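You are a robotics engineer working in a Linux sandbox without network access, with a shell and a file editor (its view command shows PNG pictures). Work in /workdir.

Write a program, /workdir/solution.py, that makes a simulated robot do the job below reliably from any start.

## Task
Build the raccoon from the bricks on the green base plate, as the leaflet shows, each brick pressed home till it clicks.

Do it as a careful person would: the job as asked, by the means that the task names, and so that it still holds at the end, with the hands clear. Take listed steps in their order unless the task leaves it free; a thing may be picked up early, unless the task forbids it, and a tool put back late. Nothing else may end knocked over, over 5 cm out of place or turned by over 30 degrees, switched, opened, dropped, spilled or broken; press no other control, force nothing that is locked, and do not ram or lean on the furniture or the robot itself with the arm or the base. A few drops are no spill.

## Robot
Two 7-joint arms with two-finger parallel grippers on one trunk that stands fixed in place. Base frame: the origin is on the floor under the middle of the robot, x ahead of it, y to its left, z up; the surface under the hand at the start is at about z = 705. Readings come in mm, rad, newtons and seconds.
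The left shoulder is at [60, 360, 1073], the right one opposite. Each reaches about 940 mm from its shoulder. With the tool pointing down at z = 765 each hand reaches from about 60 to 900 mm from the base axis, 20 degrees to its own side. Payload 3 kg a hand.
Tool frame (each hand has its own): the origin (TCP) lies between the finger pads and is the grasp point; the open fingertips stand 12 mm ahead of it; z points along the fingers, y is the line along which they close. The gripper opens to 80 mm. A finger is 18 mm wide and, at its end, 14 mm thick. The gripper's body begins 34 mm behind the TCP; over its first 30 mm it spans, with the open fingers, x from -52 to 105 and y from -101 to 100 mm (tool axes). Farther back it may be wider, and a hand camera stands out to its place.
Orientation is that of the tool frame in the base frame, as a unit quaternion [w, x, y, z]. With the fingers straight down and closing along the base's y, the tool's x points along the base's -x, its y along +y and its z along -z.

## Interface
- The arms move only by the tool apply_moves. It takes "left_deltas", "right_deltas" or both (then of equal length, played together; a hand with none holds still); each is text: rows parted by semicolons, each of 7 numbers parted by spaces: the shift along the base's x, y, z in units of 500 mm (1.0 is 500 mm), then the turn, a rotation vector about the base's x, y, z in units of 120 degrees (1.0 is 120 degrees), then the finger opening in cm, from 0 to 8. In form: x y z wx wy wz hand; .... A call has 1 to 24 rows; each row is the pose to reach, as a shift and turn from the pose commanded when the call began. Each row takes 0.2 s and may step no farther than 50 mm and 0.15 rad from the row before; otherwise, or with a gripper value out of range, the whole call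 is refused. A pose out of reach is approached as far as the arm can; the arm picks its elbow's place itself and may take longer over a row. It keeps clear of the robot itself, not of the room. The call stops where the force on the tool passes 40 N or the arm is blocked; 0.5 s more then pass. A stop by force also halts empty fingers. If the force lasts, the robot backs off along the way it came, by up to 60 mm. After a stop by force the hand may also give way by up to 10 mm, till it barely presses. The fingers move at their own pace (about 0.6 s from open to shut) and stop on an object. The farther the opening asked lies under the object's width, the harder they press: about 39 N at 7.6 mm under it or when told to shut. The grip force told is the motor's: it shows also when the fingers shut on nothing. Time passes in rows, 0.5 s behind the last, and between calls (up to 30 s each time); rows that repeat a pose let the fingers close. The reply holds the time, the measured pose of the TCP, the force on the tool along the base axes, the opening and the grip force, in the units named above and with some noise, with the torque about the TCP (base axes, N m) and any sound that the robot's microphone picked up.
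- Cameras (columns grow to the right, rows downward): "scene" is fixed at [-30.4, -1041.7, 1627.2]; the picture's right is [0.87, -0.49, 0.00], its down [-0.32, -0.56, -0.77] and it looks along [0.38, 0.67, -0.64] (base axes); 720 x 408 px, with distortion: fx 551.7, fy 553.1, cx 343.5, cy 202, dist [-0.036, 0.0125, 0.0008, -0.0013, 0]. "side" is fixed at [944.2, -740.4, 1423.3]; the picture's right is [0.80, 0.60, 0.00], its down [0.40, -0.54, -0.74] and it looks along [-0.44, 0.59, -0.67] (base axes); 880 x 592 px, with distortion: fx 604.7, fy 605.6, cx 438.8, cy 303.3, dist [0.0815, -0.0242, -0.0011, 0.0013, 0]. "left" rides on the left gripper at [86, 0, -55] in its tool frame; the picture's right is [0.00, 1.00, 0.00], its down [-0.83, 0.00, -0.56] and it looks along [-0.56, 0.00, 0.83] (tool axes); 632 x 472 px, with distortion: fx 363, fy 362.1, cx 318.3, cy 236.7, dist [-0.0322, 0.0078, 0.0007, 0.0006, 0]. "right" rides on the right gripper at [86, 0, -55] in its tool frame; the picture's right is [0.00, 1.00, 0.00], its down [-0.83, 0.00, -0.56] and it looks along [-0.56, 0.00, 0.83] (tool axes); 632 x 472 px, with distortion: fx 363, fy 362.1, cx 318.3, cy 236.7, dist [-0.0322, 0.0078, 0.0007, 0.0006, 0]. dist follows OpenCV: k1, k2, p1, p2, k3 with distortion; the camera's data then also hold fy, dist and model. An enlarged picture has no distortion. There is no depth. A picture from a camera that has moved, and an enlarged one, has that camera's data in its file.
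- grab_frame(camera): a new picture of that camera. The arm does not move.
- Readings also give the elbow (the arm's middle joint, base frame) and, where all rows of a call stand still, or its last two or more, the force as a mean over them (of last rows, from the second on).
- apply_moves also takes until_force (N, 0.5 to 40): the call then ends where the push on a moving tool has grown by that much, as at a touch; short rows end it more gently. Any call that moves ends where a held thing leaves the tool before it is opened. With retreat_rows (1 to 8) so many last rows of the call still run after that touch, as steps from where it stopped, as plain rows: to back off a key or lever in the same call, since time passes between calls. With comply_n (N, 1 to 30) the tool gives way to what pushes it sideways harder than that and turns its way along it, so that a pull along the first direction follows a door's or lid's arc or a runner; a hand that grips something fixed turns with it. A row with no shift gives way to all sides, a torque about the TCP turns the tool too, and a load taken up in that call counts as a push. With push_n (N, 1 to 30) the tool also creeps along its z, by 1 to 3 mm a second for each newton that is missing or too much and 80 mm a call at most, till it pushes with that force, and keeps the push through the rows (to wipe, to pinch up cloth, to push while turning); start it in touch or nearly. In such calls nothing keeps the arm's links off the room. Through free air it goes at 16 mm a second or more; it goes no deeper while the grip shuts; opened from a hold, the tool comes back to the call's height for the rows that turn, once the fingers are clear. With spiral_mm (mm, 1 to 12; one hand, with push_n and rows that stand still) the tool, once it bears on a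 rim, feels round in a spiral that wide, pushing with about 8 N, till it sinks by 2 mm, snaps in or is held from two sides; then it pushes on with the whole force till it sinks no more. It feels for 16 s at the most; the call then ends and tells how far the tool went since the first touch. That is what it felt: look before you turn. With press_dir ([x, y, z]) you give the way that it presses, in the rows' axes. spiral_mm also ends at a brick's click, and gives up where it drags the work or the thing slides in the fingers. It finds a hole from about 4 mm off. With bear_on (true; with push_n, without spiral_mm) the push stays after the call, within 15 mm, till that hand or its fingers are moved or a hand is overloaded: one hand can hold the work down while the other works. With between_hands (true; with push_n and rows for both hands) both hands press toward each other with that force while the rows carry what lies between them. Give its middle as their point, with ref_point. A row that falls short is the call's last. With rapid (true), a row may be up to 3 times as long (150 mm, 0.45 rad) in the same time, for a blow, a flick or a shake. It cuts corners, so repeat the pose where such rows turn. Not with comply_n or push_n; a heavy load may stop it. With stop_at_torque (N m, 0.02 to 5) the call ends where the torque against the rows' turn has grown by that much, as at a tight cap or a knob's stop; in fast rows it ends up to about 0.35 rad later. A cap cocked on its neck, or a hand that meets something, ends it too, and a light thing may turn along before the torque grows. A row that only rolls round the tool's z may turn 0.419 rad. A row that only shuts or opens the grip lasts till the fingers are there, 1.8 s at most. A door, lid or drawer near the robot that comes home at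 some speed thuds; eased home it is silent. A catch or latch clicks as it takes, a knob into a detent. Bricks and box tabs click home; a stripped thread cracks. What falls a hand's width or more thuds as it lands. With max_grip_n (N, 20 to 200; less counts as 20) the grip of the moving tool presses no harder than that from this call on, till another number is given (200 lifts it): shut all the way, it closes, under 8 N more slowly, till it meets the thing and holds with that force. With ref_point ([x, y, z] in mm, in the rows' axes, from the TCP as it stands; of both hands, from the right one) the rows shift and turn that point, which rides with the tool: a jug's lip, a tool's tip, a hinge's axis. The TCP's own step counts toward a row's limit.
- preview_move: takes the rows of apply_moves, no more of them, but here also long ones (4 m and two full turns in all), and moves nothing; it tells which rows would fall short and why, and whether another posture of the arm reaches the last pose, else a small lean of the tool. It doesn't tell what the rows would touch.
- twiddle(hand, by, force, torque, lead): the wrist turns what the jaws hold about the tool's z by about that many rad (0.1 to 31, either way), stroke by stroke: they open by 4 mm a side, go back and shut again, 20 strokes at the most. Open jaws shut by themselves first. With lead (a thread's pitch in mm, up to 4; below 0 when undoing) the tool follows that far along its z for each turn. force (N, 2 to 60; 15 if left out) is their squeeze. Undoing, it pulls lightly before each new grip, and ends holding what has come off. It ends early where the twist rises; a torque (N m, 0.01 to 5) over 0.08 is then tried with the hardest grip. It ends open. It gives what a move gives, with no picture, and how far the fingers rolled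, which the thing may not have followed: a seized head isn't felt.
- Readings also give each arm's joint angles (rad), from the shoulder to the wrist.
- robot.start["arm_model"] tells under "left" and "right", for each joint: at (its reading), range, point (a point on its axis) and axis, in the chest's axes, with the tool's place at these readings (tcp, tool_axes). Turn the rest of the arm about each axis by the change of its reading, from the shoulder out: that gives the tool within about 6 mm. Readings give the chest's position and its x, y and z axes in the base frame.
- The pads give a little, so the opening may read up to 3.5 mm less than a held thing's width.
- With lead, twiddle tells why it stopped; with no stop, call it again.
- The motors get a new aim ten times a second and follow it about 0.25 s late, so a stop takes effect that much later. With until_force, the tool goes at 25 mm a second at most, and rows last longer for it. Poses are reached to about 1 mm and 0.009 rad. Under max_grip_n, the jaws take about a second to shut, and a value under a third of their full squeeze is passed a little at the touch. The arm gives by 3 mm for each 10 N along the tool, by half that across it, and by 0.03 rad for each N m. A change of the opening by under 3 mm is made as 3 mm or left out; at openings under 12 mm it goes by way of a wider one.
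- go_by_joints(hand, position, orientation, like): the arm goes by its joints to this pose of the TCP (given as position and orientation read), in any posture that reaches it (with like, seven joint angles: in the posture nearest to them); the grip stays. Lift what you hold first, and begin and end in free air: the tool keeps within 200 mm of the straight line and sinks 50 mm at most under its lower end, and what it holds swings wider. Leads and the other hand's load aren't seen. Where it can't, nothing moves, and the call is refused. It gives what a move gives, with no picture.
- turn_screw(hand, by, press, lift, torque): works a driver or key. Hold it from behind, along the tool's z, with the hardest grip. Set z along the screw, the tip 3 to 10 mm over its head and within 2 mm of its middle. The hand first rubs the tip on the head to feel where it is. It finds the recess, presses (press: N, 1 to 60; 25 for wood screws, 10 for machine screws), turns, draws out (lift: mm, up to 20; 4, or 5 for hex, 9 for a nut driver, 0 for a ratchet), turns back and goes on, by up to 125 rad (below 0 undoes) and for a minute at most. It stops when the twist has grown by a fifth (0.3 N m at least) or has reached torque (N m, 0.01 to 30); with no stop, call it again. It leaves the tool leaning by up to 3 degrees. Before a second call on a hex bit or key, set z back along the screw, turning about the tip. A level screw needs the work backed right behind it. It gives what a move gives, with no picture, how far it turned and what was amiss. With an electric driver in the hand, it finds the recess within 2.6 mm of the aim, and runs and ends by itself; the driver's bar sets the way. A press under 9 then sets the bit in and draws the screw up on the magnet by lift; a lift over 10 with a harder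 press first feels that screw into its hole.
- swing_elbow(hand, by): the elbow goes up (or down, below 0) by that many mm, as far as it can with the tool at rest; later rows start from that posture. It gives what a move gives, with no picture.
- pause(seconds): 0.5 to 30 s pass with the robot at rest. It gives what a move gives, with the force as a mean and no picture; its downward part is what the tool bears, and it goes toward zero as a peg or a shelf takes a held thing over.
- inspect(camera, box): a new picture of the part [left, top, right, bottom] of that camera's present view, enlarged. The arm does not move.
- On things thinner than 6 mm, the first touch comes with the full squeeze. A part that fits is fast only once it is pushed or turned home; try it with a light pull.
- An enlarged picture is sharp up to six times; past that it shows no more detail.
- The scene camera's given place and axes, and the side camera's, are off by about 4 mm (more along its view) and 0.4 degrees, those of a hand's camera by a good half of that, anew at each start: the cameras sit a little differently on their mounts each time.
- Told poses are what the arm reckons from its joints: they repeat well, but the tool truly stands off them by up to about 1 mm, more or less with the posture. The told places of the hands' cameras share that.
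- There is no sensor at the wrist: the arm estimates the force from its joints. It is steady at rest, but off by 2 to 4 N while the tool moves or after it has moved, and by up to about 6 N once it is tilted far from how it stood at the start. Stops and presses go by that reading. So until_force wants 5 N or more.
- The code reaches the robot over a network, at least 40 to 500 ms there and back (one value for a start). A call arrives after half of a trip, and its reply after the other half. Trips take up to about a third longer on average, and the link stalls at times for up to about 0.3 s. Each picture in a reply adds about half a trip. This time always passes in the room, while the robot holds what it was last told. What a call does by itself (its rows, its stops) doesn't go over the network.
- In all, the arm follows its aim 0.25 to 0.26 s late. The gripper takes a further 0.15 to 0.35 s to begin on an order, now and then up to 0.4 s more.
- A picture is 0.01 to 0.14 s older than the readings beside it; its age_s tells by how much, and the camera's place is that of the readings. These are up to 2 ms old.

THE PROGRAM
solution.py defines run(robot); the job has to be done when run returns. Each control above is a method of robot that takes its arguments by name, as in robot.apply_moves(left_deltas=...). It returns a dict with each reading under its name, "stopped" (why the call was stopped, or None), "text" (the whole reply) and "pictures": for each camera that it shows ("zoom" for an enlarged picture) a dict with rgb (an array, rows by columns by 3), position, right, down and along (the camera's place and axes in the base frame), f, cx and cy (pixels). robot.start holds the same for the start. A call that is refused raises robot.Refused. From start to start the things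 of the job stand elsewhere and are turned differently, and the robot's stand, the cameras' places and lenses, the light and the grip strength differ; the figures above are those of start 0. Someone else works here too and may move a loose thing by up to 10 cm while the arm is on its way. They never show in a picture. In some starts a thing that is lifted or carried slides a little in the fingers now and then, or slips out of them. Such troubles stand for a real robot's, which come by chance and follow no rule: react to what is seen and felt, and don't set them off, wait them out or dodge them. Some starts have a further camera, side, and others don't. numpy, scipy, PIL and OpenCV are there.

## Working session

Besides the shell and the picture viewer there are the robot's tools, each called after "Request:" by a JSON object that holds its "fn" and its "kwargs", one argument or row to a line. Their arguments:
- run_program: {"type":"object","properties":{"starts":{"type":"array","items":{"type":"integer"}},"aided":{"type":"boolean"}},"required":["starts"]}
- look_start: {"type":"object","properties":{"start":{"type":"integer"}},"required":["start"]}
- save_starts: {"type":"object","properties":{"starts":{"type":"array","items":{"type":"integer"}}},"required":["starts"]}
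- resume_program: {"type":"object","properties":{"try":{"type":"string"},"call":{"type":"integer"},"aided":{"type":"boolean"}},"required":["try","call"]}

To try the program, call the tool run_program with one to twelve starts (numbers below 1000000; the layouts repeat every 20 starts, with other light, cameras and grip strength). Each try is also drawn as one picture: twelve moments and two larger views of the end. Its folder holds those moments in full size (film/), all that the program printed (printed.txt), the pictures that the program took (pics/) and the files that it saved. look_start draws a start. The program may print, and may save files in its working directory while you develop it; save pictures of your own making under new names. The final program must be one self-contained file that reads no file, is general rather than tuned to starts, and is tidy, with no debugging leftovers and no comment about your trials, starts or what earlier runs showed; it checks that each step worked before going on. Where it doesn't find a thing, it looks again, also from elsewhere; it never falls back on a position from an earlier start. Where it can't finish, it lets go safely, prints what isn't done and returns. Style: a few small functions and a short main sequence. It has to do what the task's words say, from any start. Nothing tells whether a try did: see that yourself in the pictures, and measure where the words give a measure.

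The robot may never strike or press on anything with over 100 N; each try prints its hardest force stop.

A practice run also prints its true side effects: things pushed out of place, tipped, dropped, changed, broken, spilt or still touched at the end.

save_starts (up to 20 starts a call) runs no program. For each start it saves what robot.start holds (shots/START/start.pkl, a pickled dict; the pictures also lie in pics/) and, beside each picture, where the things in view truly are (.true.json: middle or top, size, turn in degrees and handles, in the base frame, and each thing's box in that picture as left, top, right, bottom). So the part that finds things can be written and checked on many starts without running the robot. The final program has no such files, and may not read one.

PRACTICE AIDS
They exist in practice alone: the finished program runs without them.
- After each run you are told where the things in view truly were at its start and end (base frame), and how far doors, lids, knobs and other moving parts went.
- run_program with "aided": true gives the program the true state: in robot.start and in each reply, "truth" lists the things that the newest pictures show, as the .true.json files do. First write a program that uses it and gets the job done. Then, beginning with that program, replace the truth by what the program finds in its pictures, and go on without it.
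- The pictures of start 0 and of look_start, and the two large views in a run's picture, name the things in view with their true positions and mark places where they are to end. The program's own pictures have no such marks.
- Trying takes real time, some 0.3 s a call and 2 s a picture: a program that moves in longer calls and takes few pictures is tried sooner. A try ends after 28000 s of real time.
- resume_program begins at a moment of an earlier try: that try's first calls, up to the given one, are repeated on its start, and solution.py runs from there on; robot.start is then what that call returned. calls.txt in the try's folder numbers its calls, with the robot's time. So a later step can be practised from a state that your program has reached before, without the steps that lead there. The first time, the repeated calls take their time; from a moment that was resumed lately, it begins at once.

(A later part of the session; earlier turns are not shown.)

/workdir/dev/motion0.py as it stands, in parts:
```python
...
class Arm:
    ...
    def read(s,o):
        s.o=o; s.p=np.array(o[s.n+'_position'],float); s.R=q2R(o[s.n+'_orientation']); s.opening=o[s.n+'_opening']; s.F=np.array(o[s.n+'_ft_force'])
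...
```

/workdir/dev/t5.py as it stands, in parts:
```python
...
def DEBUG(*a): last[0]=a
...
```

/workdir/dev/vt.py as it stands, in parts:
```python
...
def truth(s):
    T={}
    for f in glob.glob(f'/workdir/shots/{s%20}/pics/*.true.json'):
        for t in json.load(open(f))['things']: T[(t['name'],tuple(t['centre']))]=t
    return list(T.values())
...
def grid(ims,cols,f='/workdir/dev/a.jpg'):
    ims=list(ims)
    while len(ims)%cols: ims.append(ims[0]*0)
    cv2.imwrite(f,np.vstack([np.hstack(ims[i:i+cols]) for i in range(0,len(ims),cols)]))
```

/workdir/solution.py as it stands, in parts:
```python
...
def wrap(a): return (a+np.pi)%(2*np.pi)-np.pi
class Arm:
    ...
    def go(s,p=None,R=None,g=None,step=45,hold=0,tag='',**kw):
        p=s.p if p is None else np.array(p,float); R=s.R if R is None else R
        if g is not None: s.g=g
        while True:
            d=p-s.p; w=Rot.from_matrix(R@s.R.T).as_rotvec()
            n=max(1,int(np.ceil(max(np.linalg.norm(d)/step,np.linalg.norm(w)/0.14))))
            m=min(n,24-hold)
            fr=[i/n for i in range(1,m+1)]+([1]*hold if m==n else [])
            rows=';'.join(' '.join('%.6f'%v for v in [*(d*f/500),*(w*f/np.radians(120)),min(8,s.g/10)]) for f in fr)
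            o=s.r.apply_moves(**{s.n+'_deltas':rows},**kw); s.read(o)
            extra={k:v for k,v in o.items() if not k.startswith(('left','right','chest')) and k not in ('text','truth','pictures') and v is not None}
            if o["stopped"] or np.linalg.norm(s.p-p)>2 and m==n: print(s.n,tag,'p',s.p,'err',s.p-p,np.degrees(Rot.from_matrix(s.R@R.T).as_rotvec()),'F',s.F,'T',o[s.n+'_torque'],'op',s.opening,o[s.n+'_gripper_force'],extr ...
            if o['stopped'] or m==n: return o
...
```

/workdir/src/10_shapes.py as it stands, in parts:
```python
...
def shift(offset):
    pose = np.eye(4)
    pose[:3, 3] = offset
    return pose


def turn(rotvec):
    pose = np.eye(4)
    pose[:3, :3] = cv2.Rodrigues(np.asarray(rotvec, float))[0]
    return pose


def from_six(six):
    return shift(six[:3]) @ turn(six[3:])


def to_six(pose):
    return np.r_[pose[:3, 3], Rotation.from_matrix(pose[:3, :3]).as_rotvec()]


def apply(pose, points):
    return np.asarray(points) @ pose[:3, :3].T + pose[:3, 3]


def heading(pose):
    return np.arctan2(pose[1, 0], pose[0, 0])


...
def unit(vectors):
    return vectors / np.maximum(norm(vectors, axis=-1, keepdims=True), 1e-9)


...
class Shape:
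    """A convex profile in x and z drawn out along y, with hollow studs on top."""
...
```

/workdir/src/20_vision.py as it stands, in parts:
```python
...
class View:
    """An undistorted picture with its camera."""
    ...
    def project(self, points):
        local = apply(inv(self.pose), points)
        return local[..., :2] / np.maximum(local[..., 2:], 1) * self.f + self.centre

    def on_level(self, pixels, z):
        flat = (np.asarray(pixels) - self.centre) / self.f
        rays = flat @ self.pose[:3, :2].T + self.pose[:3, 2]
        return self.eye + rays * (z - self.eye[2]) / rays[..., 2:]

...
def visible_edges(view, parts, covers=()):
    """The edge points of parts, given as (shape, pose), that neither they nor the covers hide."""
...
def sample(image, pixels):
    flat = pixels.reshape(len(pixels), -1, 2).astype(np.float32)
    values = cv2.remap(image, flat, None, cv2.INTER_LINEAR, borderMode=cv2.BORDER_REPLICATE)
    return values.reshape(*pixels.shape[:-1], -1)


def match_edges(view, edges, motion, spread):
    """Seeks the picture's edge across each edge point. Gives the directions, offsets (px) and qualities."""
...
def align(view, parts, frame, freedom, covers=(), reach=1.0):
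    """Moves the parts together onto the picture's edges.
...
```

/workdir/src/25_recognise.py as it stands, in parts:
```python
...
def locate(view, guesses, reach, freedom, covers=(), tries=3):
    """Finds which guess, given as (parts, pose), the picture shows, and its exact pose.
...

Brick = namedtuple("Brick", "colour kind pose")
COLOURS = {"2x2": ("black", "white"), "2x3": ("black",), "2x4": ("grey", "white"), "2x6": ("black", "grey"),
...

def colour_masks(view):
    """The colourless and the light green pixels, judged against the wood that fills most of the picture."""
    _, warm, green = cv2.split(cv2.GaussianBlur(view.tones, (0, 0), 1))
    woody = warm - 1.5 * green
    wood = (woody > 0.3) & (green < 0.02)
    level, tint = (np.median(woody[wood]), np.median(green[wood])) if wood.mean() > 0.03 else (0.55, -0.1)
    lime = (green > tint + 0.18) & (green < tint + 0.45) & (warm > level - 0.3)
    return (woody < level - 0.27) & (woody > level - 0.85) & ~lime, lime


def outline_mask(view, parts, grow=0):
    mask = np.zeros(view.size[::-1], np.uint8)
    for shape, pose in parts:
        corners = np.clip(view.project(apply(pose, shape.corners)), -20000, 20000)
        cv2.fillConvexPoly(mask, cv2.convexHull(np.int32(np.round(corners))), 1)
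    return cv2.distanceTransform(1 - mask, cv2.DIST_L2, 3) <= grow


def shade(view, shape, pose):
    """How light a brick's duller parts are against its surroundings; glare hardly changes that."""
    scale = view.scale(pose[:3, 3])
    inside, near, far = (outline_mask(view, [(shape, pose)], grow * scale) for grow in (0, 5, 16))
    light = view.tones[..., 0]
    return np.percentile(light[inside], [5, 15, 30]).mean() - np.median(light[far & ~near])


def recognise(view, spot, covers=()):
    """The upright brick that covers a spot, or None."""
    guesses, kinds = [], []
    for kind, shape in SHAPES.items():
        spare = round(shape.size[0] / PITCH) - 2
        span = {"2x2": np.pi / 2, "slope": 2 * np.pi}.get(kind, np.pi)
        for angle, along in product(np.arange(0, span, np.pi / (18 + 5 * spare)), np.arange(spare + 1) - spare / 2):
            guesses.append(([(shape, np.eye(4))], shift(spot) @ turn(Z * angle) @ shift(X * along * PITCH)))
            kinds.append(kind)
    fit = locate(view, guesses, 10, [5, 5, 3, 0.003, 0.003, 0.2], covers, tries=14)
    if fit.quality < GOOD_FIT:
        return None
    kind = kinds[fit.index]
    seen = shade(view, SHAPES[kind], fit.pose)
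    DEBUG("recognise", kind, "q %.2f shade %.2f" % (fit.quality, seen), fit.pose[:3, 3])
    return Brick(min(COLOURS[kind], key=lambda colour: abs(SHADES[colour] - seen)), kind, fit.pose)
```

```bash
cd /workdir; cat > dev/t7.py <<'E'
exec(open('/workdir/dev/vt.py').read())
M=pickle.load(open('dev/mounts.pkl','rb'))
for s in range(20):
    st=pickle.load(open(f'shots/{s}/start.pkl','rb'))
    T=truth(s); pl=[t for t in T if 'plate' in t['name']][0]
    print(s,st['chest position'],np.array(st['chest axes'])[0],pl['centre'],pl['foot_top_z'],pl['yaw'],st['left_position'],st['right_position'],list(st['pictures']))
ims=[]
for s in (3,10):
  L=pickle.load(open(f'runs/008_start{s}/log.pkl','rb'))
  l=[l for l in L if l['tag']=='survey'][0]
  v=View(l['pic'],M[s,l['hand']])
  H=shift(l['p']); H[:3,:3]=l['R']@np.diag([-1,1,-1.])
  im=cv2.resize(np.ascontiguousarray((255*(v.rgb[...,::-1]/255)**.55).astype('uint8')),None,fx=2,fy=2,interpolation=cv2.INTER_CUBIC)
  for sg in (1,-1):
    for z in (-12,0,12,24,34):
      P=np.array([[x,sg*y,z] for x,y in ((-9,40),(9,40),(9,54),(-9,54))]); px=(v.project(apply(H,P))+.5)*2-.5
      cv2.polylines(im,[np.int32(px)],True,(0,255,255),1)
  ims.append(im[560:])
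grid(ims,1)
E
python3 dev/t7.py
```

```text
0 [0.1, -0.0, 1073.1] [ 1. -0.  0.] [500.0, -199.0, 710.0] [705.0, 716.0] -160.0 [639.2, 270.0, 953.7] [525.1, -199.9, 1031.8] ['scene', 'right', 'left', 'side']
1 [0.1, 0.3, 1073.1] [ 1. -0.  0.] [429.0, -176.0, 710.0] [705.0, 716.0] -2.0 [517.1, 196.5, 1033.2] [516.8, -256.8, 950.0] ['scene', 'right', 'left', 'side']
2 [-0.1, 0.1, 1073.1] [ 1. -0.  0.] [453.0, -64.0, 710.0] [705.0, 716.0] 175.0 [455.7, 281.9, 1022.6] [556.0, -179.5, 971.7] ['scene', 'right', 'left', 'side']
3 [0.2, -0.2, 1073.1] [1. 0. 0.] [488.0, 44.0, 710.0] [705.0, 716.0] 2.0 [466.5, 332.9, 994.6] [603.2, -43.2, 957.7] ['scene', 'right', 'left', 'side']
4 [-0.1, 0.1, 1072.8] [ 1. -0.  0.] [492.0, -162.0, 710.0] [705.0, 716.0] 49.0 [557.3, 149.3, 959.1] [589.7, -295.3, 990.5] ['scene', 'right', 'left', 'side']
5 [0.0, 0.0, 1073.1] [ 1. -0.  0.] [381.0, -199.0, 710.0] [705.0, 716.0] -91.0 [616.5, 143.8, 1039.2] [418.5, -319.4, 1011.3] ['scene', 'right', 'left', 'side']
6 [0.1, -0.0, 1073.1] [ 1. -0.  0.] [342.0, -138.0, 710.0] [705.0, 716.0] 175.0 [518.2, 126.9, 953.4] [573.7, -271.3, 994.7] ['scene', 'right', 'left', 'side']
7 [0.2, -0.0, 1072.9] [ 1. -0.  0.] [396.0, -165.0, 710.0] [705.0, 716.0] 82.0 [481.2, 63.9, 975.8] [470.3, -273.9, 958.0] ['scene', 'right', 'left', 'side']
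8 [0.1, -0.1, 1073.0] [ 1. -0.  0.] [319.0, -172.0, 710.0] [705.0, 716.0] -59.0 [550.2, 100.3, 970.1] [451.5, -295.9, 1011.1] ['scene', 'right', 'left', 'side']
9 [0.0, -0.1, 1072.9] [1. 0. 0.] [446.0, -80.0, 710.0] [705.0, 716.0] -46.0 [549.4, 335.8, 971.0] [621.6, -231.4, 1014.6] ['scene', 'right', 'left', 'side']
10 [-0.0, 0.1, 1073.2] [ 1. -0.  0.] [372.0, -15.0, 710.0] [705.0, 716.0] 161.0 [458.4, 271.9, 1034.5] [552.6, -155.0, 1036.1] ['scene', 'right', 'left', 'side']
11 [-0.1, 0.1, 1073.0] [1. 0. 0.] [416.0, -97.0, 710.0] [705.0, 716.0] -16.0 [616.1, 242.1, 1008.5] [517.8, -228.5, 942.4] ['scene', 'right', 'left', 'side']
12 [0.0, -0.0, 1073.0] [ 1. -0.  0.] [374.0, -1.0, 710.0] [705.0, 716.0] -55.0 [412.7, 338.7, 954.1] [482.0, -53.0, 944.8] ['scene', 'right', 'left', 'side']
13 [0.0, -0.0, 1072.8] [1. 0. 0.] [310.0, -35.0, 710.0] [705.0, 716.0] -121.0 [543.2, 367.1, 1040.2] [480.3, -68.0, 1008.0] ['scene', 'right', 'left', 'side']
14 [-0.2, 0.1, 1073.0] [ 1. -0.  0.] [471.0, -140.0, 710.0] [705.0, 716.0] -97.0 [538.2, 235.5, 988.0] [582.5, -272.3, 1048.8] ['scene', 'right', 'left', 'side']
15 [-0.1, -0.0, 1073.1] [ 1. -0.  0.] [472.0, -107.0, 710.0] [705.0, 716.0] -176.0 [619.4, 268.9, 1033.0] [512.3, -207.3, 1006.1] ['scene', 'right', 'left', 'side']
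16 [0.2, 0.1, 1073.0] [1. 0. 0.] [439.0, -105.0, 710.0] [705.0, 716.0] 170.0 [459.8, 297.6, 995.6] [591.2, -218.9, 1016.5] ['scene', 'right', 'left', 'side']
17 [0.0, -0.1, 1073.2] [1. 0. 0.] [349.0, 9.0, 710.0] [705.0, 716.0] -168.0 [417.2, 360.2, 960.4] [607.0, -107.3, 976.8] ['scene', 'right', 'left', 'side']
18 [0.0, 0.1, 1073.1] [ 1. -0.  0.] [497.0, -132.0, 710.0] [705.0, 716.0] 173.0 [507.6, 207.8, 1028.2] [493.1, -271.9, 1047.3] ['scene', 'right', 'left', 'side']
19 [0.1, 0.1, 1072.9] [1. 0. 0.] [365.0, -59.0, 710.0] [705.0, 716.0] 28.0 [607.0, 336.2, 1005.1] [604.6, -152.0, 961.8] ['scene', 'right', 'left', 'side']
```

View /workdir/dev/a.jpg

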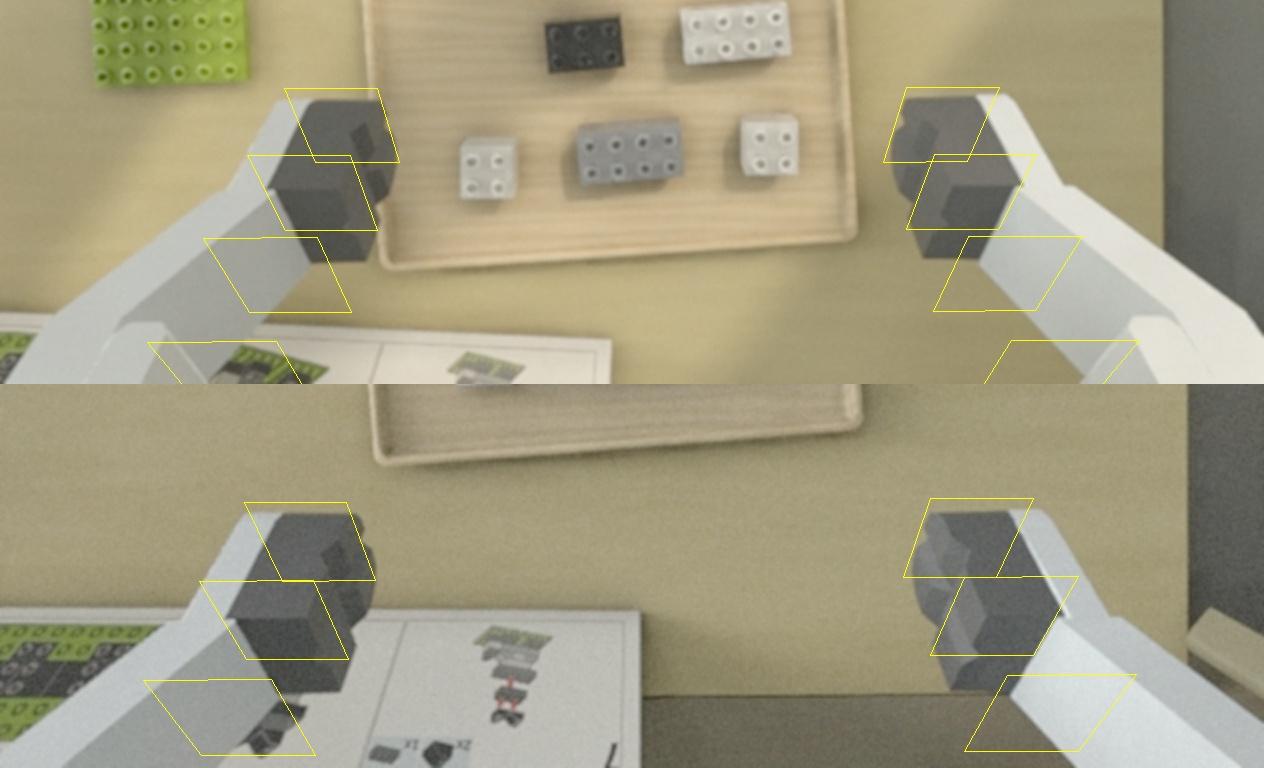

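```bash
cd /workdir; python3 - <<'E'
import pickle,numpy as np
L=pickle.load(open('runs/008_start3/log.pkl','rb'))
for l in L[:4]+L[16:22]:
    p=l['pic']; print(l['tag'],l['box'],p['rgb'].shape,round(p['f']),round(p['cx']),round(p['cy']),np.round(l['R'].T@np.array(p['along']),3),np.round(l['R'].T@(np.array(p['position'])-l['p']),2))
st=pickle.load(open('shots/3/start.pkl','rb')); print({k:v for k,v in st['pictures']['left'].items() if k!='rgb'})
E
cat > dev/build.py <<'E'
import sys,glob,re
mode=sys.argv[1] if len(sys.argv)>1 else 'dev'
src='\n\n'.join(open(f).read().strip('\n')+'\n' for f in sorted(glob.glob('/workdir/src/*.py')))
if mode=='final':
    src=''.join(l for l in src.splitlines(True) if not re.match(r'\s*(DEBUG|SNAP|CHECK)\(',l))
    assert 'DEBUG' not in src and 'SNAP' not in src
else:
    src+='\n\n'+open('/workdir/dev/debug.py').read()
    if len(sys.argv)>2: src+='\n\n'+open(sys.argv[2]).read()
open('/workdir/solution.py','w').write(src)
compile(src,'solution.py','exec'); print(mode,len(src.splitlines()),'lines; longest',max(len(l) for l in src.splitlines()))
E
```

```text
survey [0, 0, 632, 472] (472, 632, 3) 352 319 237 [-0.564 -0.     0.826] [ 86.16   0.19 -53.85]
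far [229, 258, 351, 350] (472, 632, 3) 1850 461 -109 [-0.564 -0.     0.826] [ 85.56   0.99 -54.02]
far [187, 331, 291, 409] (472, 632, 3) 2150 790 -561 [-0.564 -0.     0.826] [ 85.5    0.99 -53.93]
far [334, 319, 438, 397] (472, 632, 3) 2162 -90 -492 [-0.564 -0.     0.826] [ 85.5    0.89 -53.93]
hover [106, 93, 528, 409] (472, 632, 3) 533 318 215 [-0.562  0.003  0.827] [ 86.15  -0.82 -54.  ]
hover [161, 133, 474, 368] (472, 632, 3) 721 318 208 [-0.561  0.002  0.828] [ 85.65  -0.82 -53.94]
hover [215, 174, 422, 329] (472, 632, 3) 1099 316 191 [-0.562  0.002  0.827] [ 85.52  -0.83 -55.8 ]
hover [108, 95, 525, 408] (472, 632, 3) 538 319 214 [-0.563  0.001  0.826] [ 86.37  -0.77 -55.36]
plate [164, 74, 472, 305] (472, 632, 3) 732 317 333 [-0.562  0.002  0.827] [ 86.14  -0.   -53.72]
plate [162, 74, 471, 305] (472, 632, 3) 732 320 333 [-0.564 -0.     0.826] [ 86.57   0.36 -53.9 ]
{'position': array([ 379.8,  333.1, 1048.7]), 'right': array([-2.3e-03,  1.0e+00, -2.0e-04]), 'down': array([0.8264, 0.0021, 0.563 ]), 'along': array([ 0.563 ,  0.0011, -0.8264]), 'f': 363.0, 'cx': 318.3, 'cy': 236.7, 'fy': 362.1, 'dist': array([-0.0322,  0.0078,  0.0007,  0.0006,  0.    ]), 'model': 'radial', 'age_s': 0.041}
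```

```bash
cd /workdir; cp solution.py dev/collect2.py
python3 - <<'E'
s=open('src/25_recognise.py').read()
a=s.index('Brick = namedtuple'); b=s.index('def colour_masks')
s=s[:a]+'''Brick = namedtuple("Brick", "kind pose shade")
SHADES = {"black": -0.6, "grey": 0.0, "white": 0.38}
GOOD_FIT = 0.6


'''+s[b:]
a=s.index('def shade')
s=s[:a]+'''def shade(view, shape, pose):
    """How light a brick's stud rims, which catch little glare, are against the wood around it."""
    scale = view.scale(pose[:3, 3])
    near, far = (outline_mask(view, [(shape, pose)], grow * scale) for grow in (3, 14))
    around = far & ~near
    wood = around & ~colour_masks(view)[0]
    angles = np.arange(24) * np.pi / 12
    ring = np.c_[np.cos(angles), np.sin(angles), 0 * angles] * (STUD_RADIUS + HOLE_RADIUS) / 2
    rims = (shape.studs[:, None] + ring + Z * STUD_HEIGHT).reshape(-1, 3)
    light = view.tones[..., 0]
    return (np.median(sample(light, view.project(apply(pose, rims))[None]))
            - np.median(light[wood if wood.any() else around]))


def recognise(view, spot, covers=()):
    """The upright brick that covers a spot, or None."""
    guesses, kinds = [], []
    for kind, shape in SHAPES.items():
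        spare = round(shape.size[0] / PITCH) - 2
        span = {"2x2": np.pi / 2, "slope": 2 * np.pi}.get(kind, np.pi)
        for angle, along in product(np.arange(0, span, np.pi / (18 + 5 * spare)), np.arange(spare + 1) - spare / 2):
            guesses.append(([(shape, np.eye(4))], shift(spot) @ turn(Z * angle) @ shift(X * along * PITCH)))
            kinds.append(kind)
    fit = locate(view, guesses, 10, [5, 5, 3, 0.003, 0.003, 0.2], covers, tries=14)
    kind = kinds[fit.index]
    DEBUG("recognise", kind, "q %.2f" % fit.quality, fit.pose[:3, 3], "spot", spot)
    SNAP("recognise", view, [(SHAPES[kind], fit.pose)], covers)
    return Brick(kind, fit.pose, shade(view, SHAPES[kind], fit.pose)) if fit.quality > GOOD_FIT else None
'''
open('src/25_recognise.py','w').write(s)
E
cat > src/30_hand.py <<'E'
# ---------------------------------------------------------------- the hands

DOWN = turn(Y * np.pi)
FINGER = Shape([(-10.5, -12.5), (10.5, -12.5), (10.5, 50), (-10.5, 50)], 27)


class Hand:
    """One arm. Its poses are upright when the fingers point down; the camera then sits toward their -x."""

    def __init__(self, robot, name):
        self.robot, self.name, self.side = robot, name, 1 if name == "left" else -1
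        self.shoulder = np.add(robot.start["chest position"], robot.start["arm_model"][name]["point"][0])
        self.read(robot.start)
        self.aim, self.grip, self.load = self.pose, self.opening, []
        self.first_view = View(robot.start["pictures"][name])
        self.camera, self.mount_error = inv(self.pose) @ self.first_view.pose, np.eye(4)

    def read(self, reply):
        attitude = Rotation.from_quat(np.roll(reply[f"{self.name}_orientation"], -1)).as_rotvec()
        self.pose = shift(reply[f"{self.name}_position"]) @ turn(attitude) @ DOWN
        self.opening, self.force = reply[f"{self.name}_opening"], np.array(reply[f"{self.name}_ft_force"])
        self.stopped, self.clicked = reply.get("stopped"), "click" in str(reply.get("heard"))

    def bearing(self, point):
        return np.arctan2(*(point - self.shoulder)[1::-1])

    def wrist(self, pose):
        """How far the wrist is turned from the middle of its range."""
        return wrap(heading(pose) - self.bearing(pose[:3, 3]) + self.side * np.pi / 4)

    def path(self, waypoints, stride, swing):
        """Poses along straight lines, turning the way round that the wrist allows."""
        knots, poses = [], []
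        for pose in [self.aim, *waypoints]:
            yaw = self.bearing(pose[:3, 3]) + self.wrist(pose) - self.side * np.pi / 4
            knots.append(np.r_[pose[:3, 3], yaw, to_six(turn(-Z * yaw) @ pose)[3:]])
        for a, b in zip(knots, knots[1:]):
            count = 1 + int(max(norm((b - a)[:3]) / stride, (abs(b[3] - a[3]) + norm((b - a)[4:])) / swing))
            poses += [shift(k[:3]) @ turn(Z * k[3]) @ turn(k[4:]) for k in np.linspace(a, b, count + 1)[1:]]
        return poses

    def rows(self, poses):
        rows = [[*(pose - self.aim)[:3, 3] / 500, *to_six(pose @ inv(self.aim))[3:] / np.radians(120), self.grip / 10]
                for pose in poses]
        return {f"{self.name}_deltas": ";".join(" ".join(f"{value:.6f}" for value in row) for row in rows)}

    def can_reach(self, *waypoints):
        try:
            return "fall short" not in self.robot.preview_move(**self.rows(self.path(waypoints, 500, 1.5)))["text"]
        except self.robot.Refused:
            return False

    def move(self, *waypoints, grip=None, stride=45, **options):
        """Moves through the waypoints and tells whether it arrived."""
        self.grip = min(80, self.grip if grip is None else grip)
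        poses = self.path(waypoints or [self.aim], stride, 0.14)
        for i in range(0, len(poses), 22):
            part = poses[i:i + 22]
            self.read(self.robot.apply_moves(**self.rows(part), **options))
            miss = to_six(inv(part[-1]) @ self.pose)
            arrived = not self.stopped and norm(miss[:3]) < 2 and norm(miss[3:]) < 0.015
            self.aim = part[-1] @ from_six(0.4 * miss) if arrived else self.pose
            CHECK("move", self, part[-1], miss, arrived, options)
            if self.stopped or norm(miss[:3]) > 20:
                break
        return arrived

    def look(self, points=None):
        """A picture, enlarged to show these points."""
        size = self.first_view.size
        low, high = 0 * size, size
        if points is not None:
            as_at_first = self.first_view.pose @ inv(self.pose @ self.camera)
            pixels = np.clip(self.first_view.project(apply(as_at_first, points)), 0, size)
            low, high = pixels.min(0), pixels.max(0)
        span = size * np.clip(((high - low) / size).max(), 0.15, 1)
        corner = np.clip((low + high - span) / 2, 0, size - span)
        reply = self.robot.inspect(camera=self.name, box=[int(value) for value in (*corner, *corner + span)])
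        return View(reply["pictures"]["zoom"], self.mount_error)

    def facing(self, point, distance, yaw=0.0, lean=0.6):
        """The pose from which the camera has a point before it; yaw counts inward from the arm's own direction."""
        attitude = turn(Z * (self.bearing(point) - self.side * yaw)) @ turn(Y * lean)
        return shift(point) @ attitude @ shift(-apply(self.camera, distance * unit(Z - 0.12 * Y)))

    def fingers(self):
        return [(FINGER, self.pose @ shift(Y * side * (self.opening / 2 + 13.5))) for side in (1, -1)]

    def covers(self):
        """What of the hand and its load may hide things from its camera."""
        return self.fingers() + [(shape, self.pose @ place) for shape, place in self.load]


def clearance(pose, opening, points):
    """How far the points stay from the fingers, the gripper and its camera on their way down to a pose."""
    x, y, z = apply(inv(pose), points).T
    gap = opening / 2
    boxes = [(-9, 9, gap, gap + 15.5, -12), (-10, 10, gap, gap + 19, 3), (-11, 11, gap, gap + 27, 14),
             (-35, 35, -9, 102, 34), (-105, 53, -9, 35, 34)]
    return min(np.max([back - x, x - front, inner - abs(y), abs(y) - outer, bottom - z], 0).min(initial=99)
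               for back, front, inner, outer, bottom in boxes)
E
cat > src/40_site.py <<'E'
# ---------------------------------------------------------------- the plate and the loose bricks

Step = namedtuple("Step", "colour kind pose")
TABLE_GUESS = 705.0

# The leaflet's bricks in its order: colour, kind, layer, place in studs from the plate's middle, turn in degrees.
RACCOON = [Step(colour, kind, shift([x * PITCH, y * PITCH, PLATE_HEIGHT + layer * HEIGHT]) @ turn(Z * np.radians(yaw)))
           for colour, kind, layer, x, y, yaw in [
               ("black", "2x3", 0, -3, -0.5, 90), ("black", "2x3", 0, 1, -0.5, 90), ("black", "2x2", 0, 3, 0, 0),
               ("grey", "2x6", 1, -1, 0, 0), ("white", "2x2", 1, 3, 0, 0),
               ("grey", "slope", 2, -3, 0, 0), ("white", "2x2", 2, -1, 0, 0),
               ("grey", "slope", 2, 1, 0, 180), ("black", "slope", 2, 3, 0, 0),
               ("white", "2x4", 3, -1, 0, 0),
               ("black", "2x6", 4, -1, 0, 0),
               ("grey", "2x4", 5, -1, 0, 0), ("black", "slope", 6, -2, 0, 180), ("black", "slope", 6, 0, 0, 0)]]


class Setback(Exception):
    """A step that went wrong and may be tried again."""


class Site:
    """What is known of the table: the plate with what is built on it, and the loose bricks."""

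    def __init__(self):
        self.pose, self.built, self.loose, self.todo = None, [(PLATE, np.eye(4))], [], list(RACCOON)

    def table(self):
        return TABLE_GUESS if self.pose is None else self.pose[2, 3]

    def parts(self):
        return [] if self.pose is None else [(shape, self.pose @ place) for shape, place in self.built]

    def safe_height(self):
        """The height at which a hand passes over everything with a brick."""
        return self.table() + max(100, self.built[-1][1][2, 3] + HEIGHT + 55)

    def suitable(self, step):
        """The loose bricks that suit a step. Where all of a kind are known, their order of shade tells the colours."""
        same = sorted((brick for brick in self.loose if brick.kind == step.kind), key=lambda brick: brick.shade)
        colours = sorted((other.colour for other in self.todo if other.kind == step.kind), key=SHADES.get)
        if len(same) != len(colours):
            colours = [min(colours, key=lambda colour: abs(SHADES[colour] - brick.shade)) for brick in same]
        return [brick for brick, colour in zip(same, colours) if colour == step.colour]


def at_height(pose, z):
    return shift(Z * (z - pose[2, 3])) @ pose


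def corners(parts, margin):
    points = np.vstack([apply(pose, shape.corners) for shape, pose in parts])
    return (points[:, None] + margin * np.vstack([np.eye(3), -np.eye(3)])).reshape(-1, 3)


def route(start, goal, height):
    """Waypoints that lead up, across at a height or above it, and down."""
    return [at_height(pose, max(height, pose[2, 3])) for pose in (start, goal)] + [goal]


def travel(hand, site, goal, grip=None):
    return hand.move(*route(hand.aim, goal, site.safe_height()), grip=grip)


def make_way(hand, site):
    """Takes a hand up and out to its own side."""
    middle = 0 if site.pose is None else site.pose[1, 3]
    goal = shift([420, middle + hand.side * 430, site.table() + 290])
    if norm((goal - hand.pose)[:3, 3]) > 40:
        travel(hand, site, goal)


def overlook(hand, site, x, y):
    """A wide picture from straight above a spot."""
    travel(hand, site, hand.facing(np.array([x, y, site.table()]), 430, hand.side * hand.bearing([x, y, 0])))
    return hand.look()


def plate_guesses(view, z):
    """Poses for light green patches of about the plate's size, with its long side running to the right."""
    lime = cv2.morphologyEx(np.uint8(colour_masks(view)[1]), cv2.MORPH_OPEN, np.ones((3, 3)))
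    count, labels = cv2.connectedComponents(cv2.dilate(lime, np.ones((25, 25))))
    for label in range(1, count):
        points = view.on_level(np.argwhere((labels == label) & (lime > 0))[:, ::-1], z + PLATE_HEIGHT)
        middle, sides, angle = cv2.minAreaRect(np.float32(points[:, :2]))
        if np.allclose(sorted(sides), PLATE.size[1::-1], rtol=0.25):
            yield shift([*middle, z]) @ turn(Z * (np.radians(angle + 90 * (sides[0] < sides[1])) % np.pi - np.pi))


def fit_plate(hand, site, guesses, reach):
    """Looks at the plate with what is built on it. Gives the picture and the fit, which is None if it is not there."""
    covers = hand.covers()
    view = hand.look(corners([(shape, guesses[0] @ place) for shape, place in site.built], reach + 6))
    fit = locate(view, [(site.built, guess) for guess in guesses], reach, [5, 5, 5, 0.02, 0.02, 0.05], covers)
    plate, *bricks = [(shape, fit.pose @ place) for shape, place in site.built]
    scale = view.scale(fit.pose[:3, 3])
    free = ~outline_mask(view, bricks + covers, 5 * scale)
    lime = colour_masks(view)[1] & free
    inside, near, far = (outline_mask(view, [plate], grow * scale) for grow in (0, 4, 16))
    stray = (lime & far & ~near).sum() / max(1, (free & far & ~near).sum())
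    DEBUG("plate q %.2f stray %.3f filled %.2f" % (fit.quality, stray, (lime & inside).sum() / max(1, (free & inside).sum())), to_six(fit.pose))
    SNAP("plate", view, [plate] + bricks, covers)
    return view, fit if fit.quality > GOOD_FIT and stray < 0.08 else None


def find_plate(hand, site):
    """Searches the table for the plate, beginning where it was last seen."""
    spots = [(450, 0), (400, -150), (400, 150), (550, -250), (550, 250)]
    for x, y in spots if site.pose is None else [site.pose[:2, 3], *spots]:
        for guess in plate_guesses(overlook(hand, site, x, y), site.table()):
            travel(hand, site, hand.facing(guess[:3, 3], site.safe_height() - site.table() + 170))
            yaws = np.add.outer([0, np.pi] if len(site.built) > 1 else [0], [0, -0.06, 0.06]).ravel()
            _, fit = fit_plate(hand, site, [guess @ shift(Z * z) @ turn(Z * yaw) for z in (0, -7, 7) for yaw in yaws], 15)
            if fit:
                site.pose = fit.pose
                return
    raise Setback("the base plate was not found")


def calibrate(hand, site):
    """Finds how the hand's camera really sits, from the plate seen from four sides. Tells whether that worked."""
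    seen = []
    for yaw, lean in ((0, 0.52), (-1.2, 0), (0.35, 0), (1.9, 0)):
        travel(hand, site, hand.facing(site.pose[:3, 3], 190, yaw, lean))
        view, fit = fit_plate(hand, site, [shift(Z * z) @ site.pose for z in (0, -4, 4, -8, 8, -12, 12)], 11)
        if fit:
            seen.append((view.told, inv(view.pose) @ fit.pose))

    def plate(values):
        return shift(site.pose[:3, 3] + values[6:9]) @ turn(Z * (heading(site.pose) + values[9]))

    def misses(values):
        error = from_six(values[:6])
        return np.concatenate([values[:6] / [3, 3, 5, 0.005, 0.005, 0.005]]
                              + [to_six(inv(plate(values)) @ told @ error @ local) / np.repeat([0.25, 0.002], 3)
                                 for told, local in seen])

    result = least_squares(misses, np.zeros(10), x_scale=[1, 1, 1, 0.01, 0.01, 0.01, 1, 1, 1, 0.01])
    DEBUG("calibrate", hand.name, len(seen), result.x, "worst %.1f" % abs(result.fun).max())
    if len(seen) < 4 or abs(result.fun).max() > 6:
        return False
    hand.mount_error, site.pose = from_six(result.x[:6]), plate(result.x)
    return True


def survey(hand, site, x, y):
    """Looks down on a part of the table and notes the bricks that lie there."""
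    wide = overlook(hand, site, x, y)
    scale = wide.scale(np.array([x, y, site.table()]))
    known = [(SHAPES[brick.kind], brick.pose) for brick in site.loose]
    plain = colour_masks(wide)[0] & ~outline_mask(wide, site.parts() + hand.covers() + known, 7 * scale)
    _, labels, stats, _ = cv2.connectedComponentsWithStats(np.uint8(plain))
    depth = cv2.distanceTransform(np.uint8(plain & (stats[labels, cv2.CC_STAT_AREA] < 9000 * scale ** 2)), cv2.DIST_L2, 3)
    SNAP("wide", wide, [], [], depth > 0)
    while depth.max() > 7 * scale:
        row, column = np.unravel_index(depth.argmax(), depth.shape)
        spot = wide.on_level([column, row], site.table() + 18) - 14 * Z
        patch = wide.on_level(np.argwhere(labels == labels[row, column])[:, ::-1], site.table() + 18)
        radius = min(norm(patch - spot, axis=1).max() + 15, 90)
        brick = recognise(hand.look(spot + radius * np.array([X, Y, -X, -Y])), spot, hand.covers())
        cv2.circle(depth, (int(column), int(row)), int(20 * scale), 0, -1)
        if brick:
            depth[outline_mask(wide, [(SHAPES[brick.kind], brick.pose)], 7 * scale)] = 0
            site.loose = [other for other in site.loose if norm((other.pose - brick.pose)[:3, 3]) > 25] + [brick]
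            CHECK("brick", brick)
E
cat > src/50_build.py <<'E'
# ---------------------------------------------------------------- building

GRIP_HEIGHT, GRIP_OPENING = 20.5, 42.0
Plan = namedtuple("Plan", "cost hand brick grip seat")


def strain(hand, pose):
    """How awkward a pose is for an arm."""
    reach = norm((pose[:3, 3] - hand.shoulder)[:2])
    return (hand.wrist(pose) / 2) ** 4 + ((reach - 450) / 250) ** 4


def plans(hands, site, step):
    """Every way to take a brick for a step and set it in its place, with a cost."""
    seat = site.pose @ step.pose
    twins = {"slope": 1, "2x2": 4}.get(step.kind, 2)
    built = np.vstack([apply(pose, shape.edges.points) for shape, pose in site.parts()])
    for brick in site.suitable(step):
        others = [apply(other.pose, SHAPES[other.kind].edges.points) for other in site.loose if other is not brick]
        points = np.vstack([built, *others])
        points = points[norm(points[:, :2] - brick.pose[:2, 3], axis=1) < 150]
        for twin, flip, along in product(range(twins), (0, np.pi), (0, -3, 3, -6, 6)):
            grip = shift([along + 3 * (step.kind == "slope"), 0, GRIP_HEIGHT]) @ turn(Z * flip)
            pose = brick.pose @ turn(Z * 2 * np.pi * twin / twins)
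            room = min(clearance(pose @ grip, GRIP_OPENING, points), clearance(seat @ grip, 32, built))
            for hand in hands:
                cost = max(0, 3 - room) * 4 + abs(along) / 2 + strain(hand, pose @ grip) + strain(hand, seat @ grip)
                yield Plan(cost, hand, brick, inv(brick.pose) @ pose @ grip, grip)


def choose(hands, site, step):
    for plan in sorted(plans(hands, site, step), key=lambda plan: plan.cost)[:24]:
        for hand in hands:
            if hand is not plan.hand:
                make_way(hand, site)
        take, put = plan.brick.pose @ plan.grip, site.pose @ step.pose @ plan.seat
        height = site.safe_height()
        if plan.hand.can_reach(*route(plan.hand.aim, take, height), *route(take, put, height)):
            DEBUG("plan", step.colour, step.kind, plan.hand.name, "cost %.1f" % plan.cost, plan.grip[:3, 3], "wrist", np.degrees([plan.hand.wrist(take), plan.hand.wrist(put)]))
            return plan
    raise Setback(f"no {step.colour} {step.kind} brick is in reach")


def sight_load(hand):
    """Measures how the brick sits between the fingers."""
    shape, place = hand.load[0]
    view = hand.look(corners([(shape, hand.pose @ place)], 9))
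    for tilts, drops in (([0], [0]), (np.arange(-0.5, 0.51, 0.07), (-6, -3, 0, 3))):
        guesses = [([(shape, np.eye(4))], hand.pose @ shift(Z * drop) @ turn(Y * tilt) @ place)
                   for tilt in tilts for drop in drops]
        fit = locate(view, guesses, 8, [4, 2, 4, 0.005, 0.1, 0.005], hand.fingers(), tries=6)
        DEBUG("load q %.2f" % fit.quality, "moved", to_six(inv(place) @ inv(hand.pose) @ fit.pose) * [1, 1, 1, 57.3, 57.3, 57.3])
        if fit.quality > GOOD_FIT + 0.1:
            break
    SNAP("load", view, [(shape, fit.pose)], hand.fingers())
    if fit.quality < GOOD_FIT:
        raise Setback("the brick is not seen in the fingers")
    hand.load = [(shape, inv(hand.pose) @ fit.pose)]


def take(site, plan):
    hand, shape = plan.hand, SHAPES[plan.brick.kind]
    site.loose = [brick for brick in site.loose if brick is not plan.brick]
    travel(hand, site, shift(Z * 50) @ plan.brick.pose @ plan.grip, grip=GRIP_OPENING)
    view = hand.look(corners([(shape, plan.brick.pose)], 14))
    fit = locate(view, [([(shape, np.eye(4))], plan.brick.pose)], 7, [5, 5, 3, 0.003, 0.003, 0.1], hand.covers())
    DEBUG("hover q %.2f" % fit.quality, to_six(inv(plan.brick.pose) @ fit.pose) * [1, 1, 1, 57.3, 57.3, 57.3])
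    SNAP("hover", view, [(shape, fit.pose)], hand.covers())
    if fit.quality < GOOD_FIT:
        raise Setback("the brick is no longer where it was seen")
    goal = fit.pose @ plan.grip
    hand.move(shift(Z * 22) @ goal)
    if not hand.move(goal, until_force=12):
        raise Setback("the fingers met something beside the brick")
    hand.move(grip=0)
    if abs(hand.opening - 31) > 2.5:
        raise Setback("the fingers missed the brick")
    hand.load = [(shape, inv(plan.seat) @ inv(goal) @ goal)]


def put(hand, site, step):
    def over(height, aside=0.0):
        return site.pose @ shift([aside, 0, height]) @ step.pose @ inv(hand.load[0][1])

    travel(hand, site, over(60))
    sight_load(hand)
    _, fit = fit_plate(hand, site, [site.pose], 8)
    if not fit:
        raise Setback("the plate is no longer where it was seen")
    site.pose = fit.pose
    hand.move(over(25, 3), over(12, 3), over(12, 3))
    sight_load(hand)
    _, fit = fit_plate(hand, site, [site.pose], 4)
    if not fit:
        raise Setback("the plate is no longer where it was seen")
    site.pose = fit.pose
    hand.move(over(6.5, 2), over(6.5), over(5.5))
    CHECK("truth", hand, site, step)
    hand.move(push_n=30, spiral_mm=2, press_dir=[0, 0, -1])
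    clicked = hand.clicked
    DEBUG("after press", to_six(inv(over(0)) @ hand.pose) * [1, 1, 1, 57.3, 57.3, 57.3], clicked)
    hand.move(shift(Z * max(0, hand.force[2]) / 2.8) @ hand.aim)
    hand.move(grip=GRIP_OPENING)
    hand.load = []
    hand.move(shift(Z * 70) @ hand.aim)
    site.built.append((SHAPES[step.kind], step.pose))
    site.todo.remove(step) if False else site.todo.pop(0)
    view, fit = fit_plate(hand, site, [site.pose], 8)
    if fit:
        site.pose = fit.pose
        *rest, brick = site.parts()
        motion, quality, _ = align(view, [brick], brick[1], [3, 3, 3, 0.05, 0.05, 0.05], rest + hand.covers(), 2)
        DEBUG("seated q %.2f" % quality, to_six(inv(brick[1]) @ motion @ brick[1]) * [1, 1, 1, 57.3, 57.3, 57.3])
    if not clicked:
        raise Setback("no click")


def run(robot):
    CHECK("start", robot)
    hands, site = [Hand(robot, "left"), Hand(robot, "right")], Site()
    try:
        make_way(hands[1], site)
        find_plate(hands[0], site)
        for hand in hands:
            calibrate(hand, site)
            survey(hand, site, 470, site.pose[1, 3] + hand.side * 300)
            make_way(hand, site)
        while site.todo:
            step = site.todo[0]
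            plan = choose(hands, site, step)
            take(site, plan)
            put(plan.hand, site, step)
    except Setback as setback:
        print("Not done:", setback)
    CHECK("end", robot, site)
E
cat > dev/debug.py <<'E'
# ================= development only
import os, time, pickle
np.set_printoptions(precision=2, suppress=True, linewidth=220)
_S = dict(n=0, t=0.0, truth=None, robot=None, reply=None)
_VERBOSE = 2


def DEBUG(*args):
    print("[%5.1f]" % _S["t"], *args)


def SNAP(tag, view, parts, covers=(), mask=None):
    _S["n"] += 1
    im = np.ascontiguousarray((255 * (view.rgb[..., ::-1] / 255) ** .65).astype("uint8"))
    if mask is not None:
        im[mask] = im[mask] // 2 + np.uint8([127, 0, 127])
    if parts:
        e = visible_edges(view, parts, covers)
        if len(e.points):
            _, _, q = match_edges(view, e, np.eye(4), max(.9, .25 * view.scale(e.points.mean(0))))
            for p, qq in zip(view.project(e.points), q):
                cv2.circle(im, tuple(int(v * 16) for v in p), 14, (0, 255, 255) if qq > .4 else (0, 0, 255), -1, cv2.LINE_AA, 4)
    cv2.putText(im, "%d %s t=%.0f" % (_S["n"], tag, _S["t"]), (5, 25), 0, .8, (255, 0, 0), 2)
    cv2.imwrite("s%03d_%s.jpg" % (_S["n"], tag), im, [cv2.IMWRITE_JPEG_QUALITY, 80])


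def _spy(robot):
    for name in ("apply_moves", "inspect", "preview_move", "pause", "go_by_joints"):
        def wrapped(_f=getattr(robot, name), **kw):
            r = _f(**kw)
            _S["t"] = r.get("time", _S["t"]); _S["reply"] = r; _S["calls"] = _S.get("calls", 0) + 1
            if r.get("truth"): _S["truth"] = r["truth"]
            return r
        try:
            setattr(robot, name, wrapped)
        except Exception as e:
            print("cannot wrap", name, e)


def CHECK(what, *a):
    if what == "start":
        _spy(a[0]); _S["truth0"] = a[0].start.get("truth"); _S["t0"] = time.time()
    elif what == "move":
        hand, goal, miss, arrived, options = a
        r = _S["reply"] or {}
        if not arrived or options.get("push_n") or r.get("heard"):
            extra = [l for l in r.get("text", "").split("\n") if not l.startswith(("left_", "right_", "chest", "time", "truth")) and len(l) < 400]
            DEBUG("  move #%d" % _S.get("calls", 0), hand.name, "goal", goal[:3, 3], "miss", miss * [1, 1, 1, 57.3, 57.3, 57.3], "F", hand.force, "op", hand.opening, options, extra)
    elif what == "brick":
        b = a[0]
        T = [t for t in _S["truth0"] or [] if "brick" in t["name"]]
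        if T:
            t = min(T, key=lambda t: norm(np.array(t["centre"][:2]) - b.pose[:2, 3]))
            DEBUG("   ", b.kind, "shade %.2f" % b.shade, "<->", t["name"], b.pose[:3, 3] - [*t["centre"][:2], t["foot_top_z"][0]])
    elif what == "end":
        DEBUG("END todo", len(a[1].todo), "calls", _S.get("calls"), "real %.0f" % (time.time() - _S["t0"]), "cpu %.0f" % time.process_time())
E
python3 dev/build.py dev
```

```text
dev 786 lines; longest 181
```

Request:
{"fn": "run_program", "kwargs": {
  "starts": [0],
  "aided": true
}}

```text
start 0: the program ran to its end; ended at 104 s after 64 calls; force stops 0; side effects: none; picture: runs/009_start0/film.png
truly, at the start (base frame, mm): light green base plate middle [500.0, -199.0, 710.0], turned -160.0 degrees; black two-by-three brick middle [535.0, 159.0, 723.0], turned 101.0 degrees; black two-by-three brick middle [597.0, -432.0, 723.0], turned -176.0 degrees; black two-by-two brick middle [596.0, -369.0, 723.0], turned 94.0 degrees; grey two-by-six brick middle [526.0, -401.0, 723.0], turned 92.0 degrees; white two-by-two brick middle [617.0, 107.0, 723.0], turned 95.0 degrees; white two-by-two brick middle [586.0, 278.0, 723.0], turned 96.0 degrees; grey two-by-two sloped brick middle [606.0, -514.0, 723.0], turned -161.0 degrees; grey two-by-two sloped brick middle [445.0, -568.0, 723.0], turned 147.0 degrees; black two-by-two sloped brick middle [468.0, 120.0, 723.0], turned 101.0 degrees; white two-by-four brick middle [518.0, 250.0, 723.0], turned -79.0 degrees; black two-by-six brick middle [452.0, 229.0, 723.0], turned -81.0 degrees; grey two-by-four brick middle [598.0, 193.0, 723.0], turned 100.0 degrees; black two-by-two sloped brick middle [553.0, -538.0, 723.0], turned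 -105.0 degrees; black two-by-two sloped brick middle [434.0, -357.0, 723.0], turned -19.0 degrees; wooden play tray middle [539.0, 172.0, 712.0], turned -81.0 degrees
truly, at the end (base frame, mm): light green base plate middle [501.0, -198.0, 710.0], turned -159.0 degrees; black two-by-three brick middle [535.0, 159.0, 723.0], turned 101.0 degrees; black two-by-three brick middle [544.0, -175.0, 727.0], turned -70.0 degrees; black two-by-two brick middle [596.0, -369.0, 723.0], turned 94.0 degrees; grey two-by-six brick middle [526.0, -401.0, 723.0], turned 92.0 degrees; white two-by-two brick middle [617.0, 107.0, 723.0], turned 95.0 degrees; white two-by-two brick middle [586.0, 278.0, 723.0], turned 96.0 degrees; grey two-by-two sloped brick middle [606.0, -514.0, 723.0], turned -161.0 degrees; grey two-by-two sloped brick middle [445.0, -568.0, 723.0], turned 147.0 degrees; black two-by-two sloped brick middle [468.0, 120.0, 723.0], turned 101.0 degrees; white two-by-four brick middle [518.0, 250.0, 723.0], turned -79.0 degrees; black two-by-six brick middle [452.0, 229.0, 723.0], turned -81.0 degrees; grey two-by-four brick middle [598.0, 193.0, 723.0], turned 100.0 degrees; black two-by-two sloped brick middle [553.0, -538.0, 723.0], turned -105.0 degrees; black two-by-two sloped brick middle [434.0, -357.0, 723.0], turned -19.0 degrees; left birch drawer middle [531.0, -156.0, 591.0], slid to 0.0 (shut 0.0, open 304.0)
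truly, parts that move: left birch drawer slides from 0 (shut) to 304 (open) mm: 0 at the start, 0 to 0 on the way, 0 at the end
e slope q 0.89 [ 606.6  -515.22  709.99] spot [ 604.98 -516.32  710.07]
[ 58.1]     slope shade -0.08 <-> grey two-by-two sloped brick [ 0.6  -1.22 -1.01]
[ 58.1] recognise slope q 0.82 [ 444.68 -569.16  710.53] spot [ 445.02 -570.16  710.07]
[ 58.1]     slope shade 0.15 <-> grey two-by-two sloped brick [-0.32 -1.16 -0.47]
[ 58.1] recognise slope q 0.83 [ 433.52 -356.48  707.83] spot [ 433.13 -356.79  710.07]
[ 58.1]     slope shade -1.00 <-> black two-by-two sloped brick [-0.48  0.52 -3.17]
[ 58.1] recognise slope q 0.84 [ 553.31 -539.36  707.85] spot [ 553.16 -541.16  710.07]
[ 58.1]     slope shade -1.01 <-> black two-by-two sloped brick [ 0.31 -1.36 -3.15]
[ 58.1] recognise 2x3 q 0.78 [ 597.67 -432.61  709.28] spot [ 594.12 -432.53  710.07]
[ 58.1]     2x3 shade -0.97 <-> black two-by-three brick [ 0.67 -0.61 -1.72]
[ 58.1] recognise 2x2 q 0.83 [ 596.94 -369.33  708.47] spot [ 596.88 -369.58  710.07]
[ 58.1]     2x2 shade -0.93 <-> black two-by-two brick [ 0.94 -0.33 -2.53]
[ 58.1] recognise slope q 0.20 [ 345.14 -867.45  709.49] spot [ 348.01 -864.37  710.07]
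[ 58.1] recognise slope q 0.22 [ 349.   -833.72  719.2 ] spot [ 353.95 -845.93  710.07]
[ 58.1] recognise slope q 0.35 [ 753.62 -596.54  708.64] spot [ 742.11 -598.93  710.07]
[ 68.3] plan black 2x3 right cost 0.1 [ 0.   0.  20.5] wrist [-33.7   44.15]
[ 71.6] hover q 0.91 [ 0.18  0.75  2.11  0.   -0.25 -0.13]
[ 79.5] load q 0.87 moved [-1.88 -1.31  0.27 -0.06 -0.1  -0.17]
[ 79.5] plate q 0.86 stray 0.000 filled 0.99 [ 499.88 -198.26  706.12    0.     -0.     -2.79]
[ 81.4] load q 0.88 moved [-0.07  0.42  0.36  0.03  0.16 -0.11]
[ 81.4] plate q 0.86 stray 0.000 filled 0.99 [ 500.07 -198.2   705.97    0.     -0.     -2.79]
[100.5]   move #60 right goal [ 543.73 -175.65  737.5 ] miss [ 0.52 -2.18 -1.31  0.04 -0.39 -1.12] F [0.9 2.4 6.5] op 30.7 {'push_n': 30, 'spiral_mm': 2, 'press_dir': [0, 0, -1]} ["right joints allow a turn about the tool's z of: [4.363, -2.793]", 'the right tool went since the first touch: [1.7, 1.3, -0.1]']
[100.5] after press [ 0.49 -2.15  4.12  0.07 -0.37 -1.1 ] False
[101.3]   move #61 right goal [ 545.6  -174.4   738.52] miss [-0.29  0.42 -2.12 -0.36  0.31  0.99] F [2.8 0.4 3.5] op 30.7 {} ["right joints allow a turn about the tool's z of: [4.363, -2.793]"]
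[103.6] plate q 0.80 stray 0.000 filled 0.98 [ 501.09 -197.62  706.11    0.01   -0.     -2.78]
[103.6] seated q 0.81 [ 0.99  0.39  3.39  0.18  0.81 -0.79]
Not done: no click
[103.6] END todo 13 calls 64 real 141 cpu 16
```

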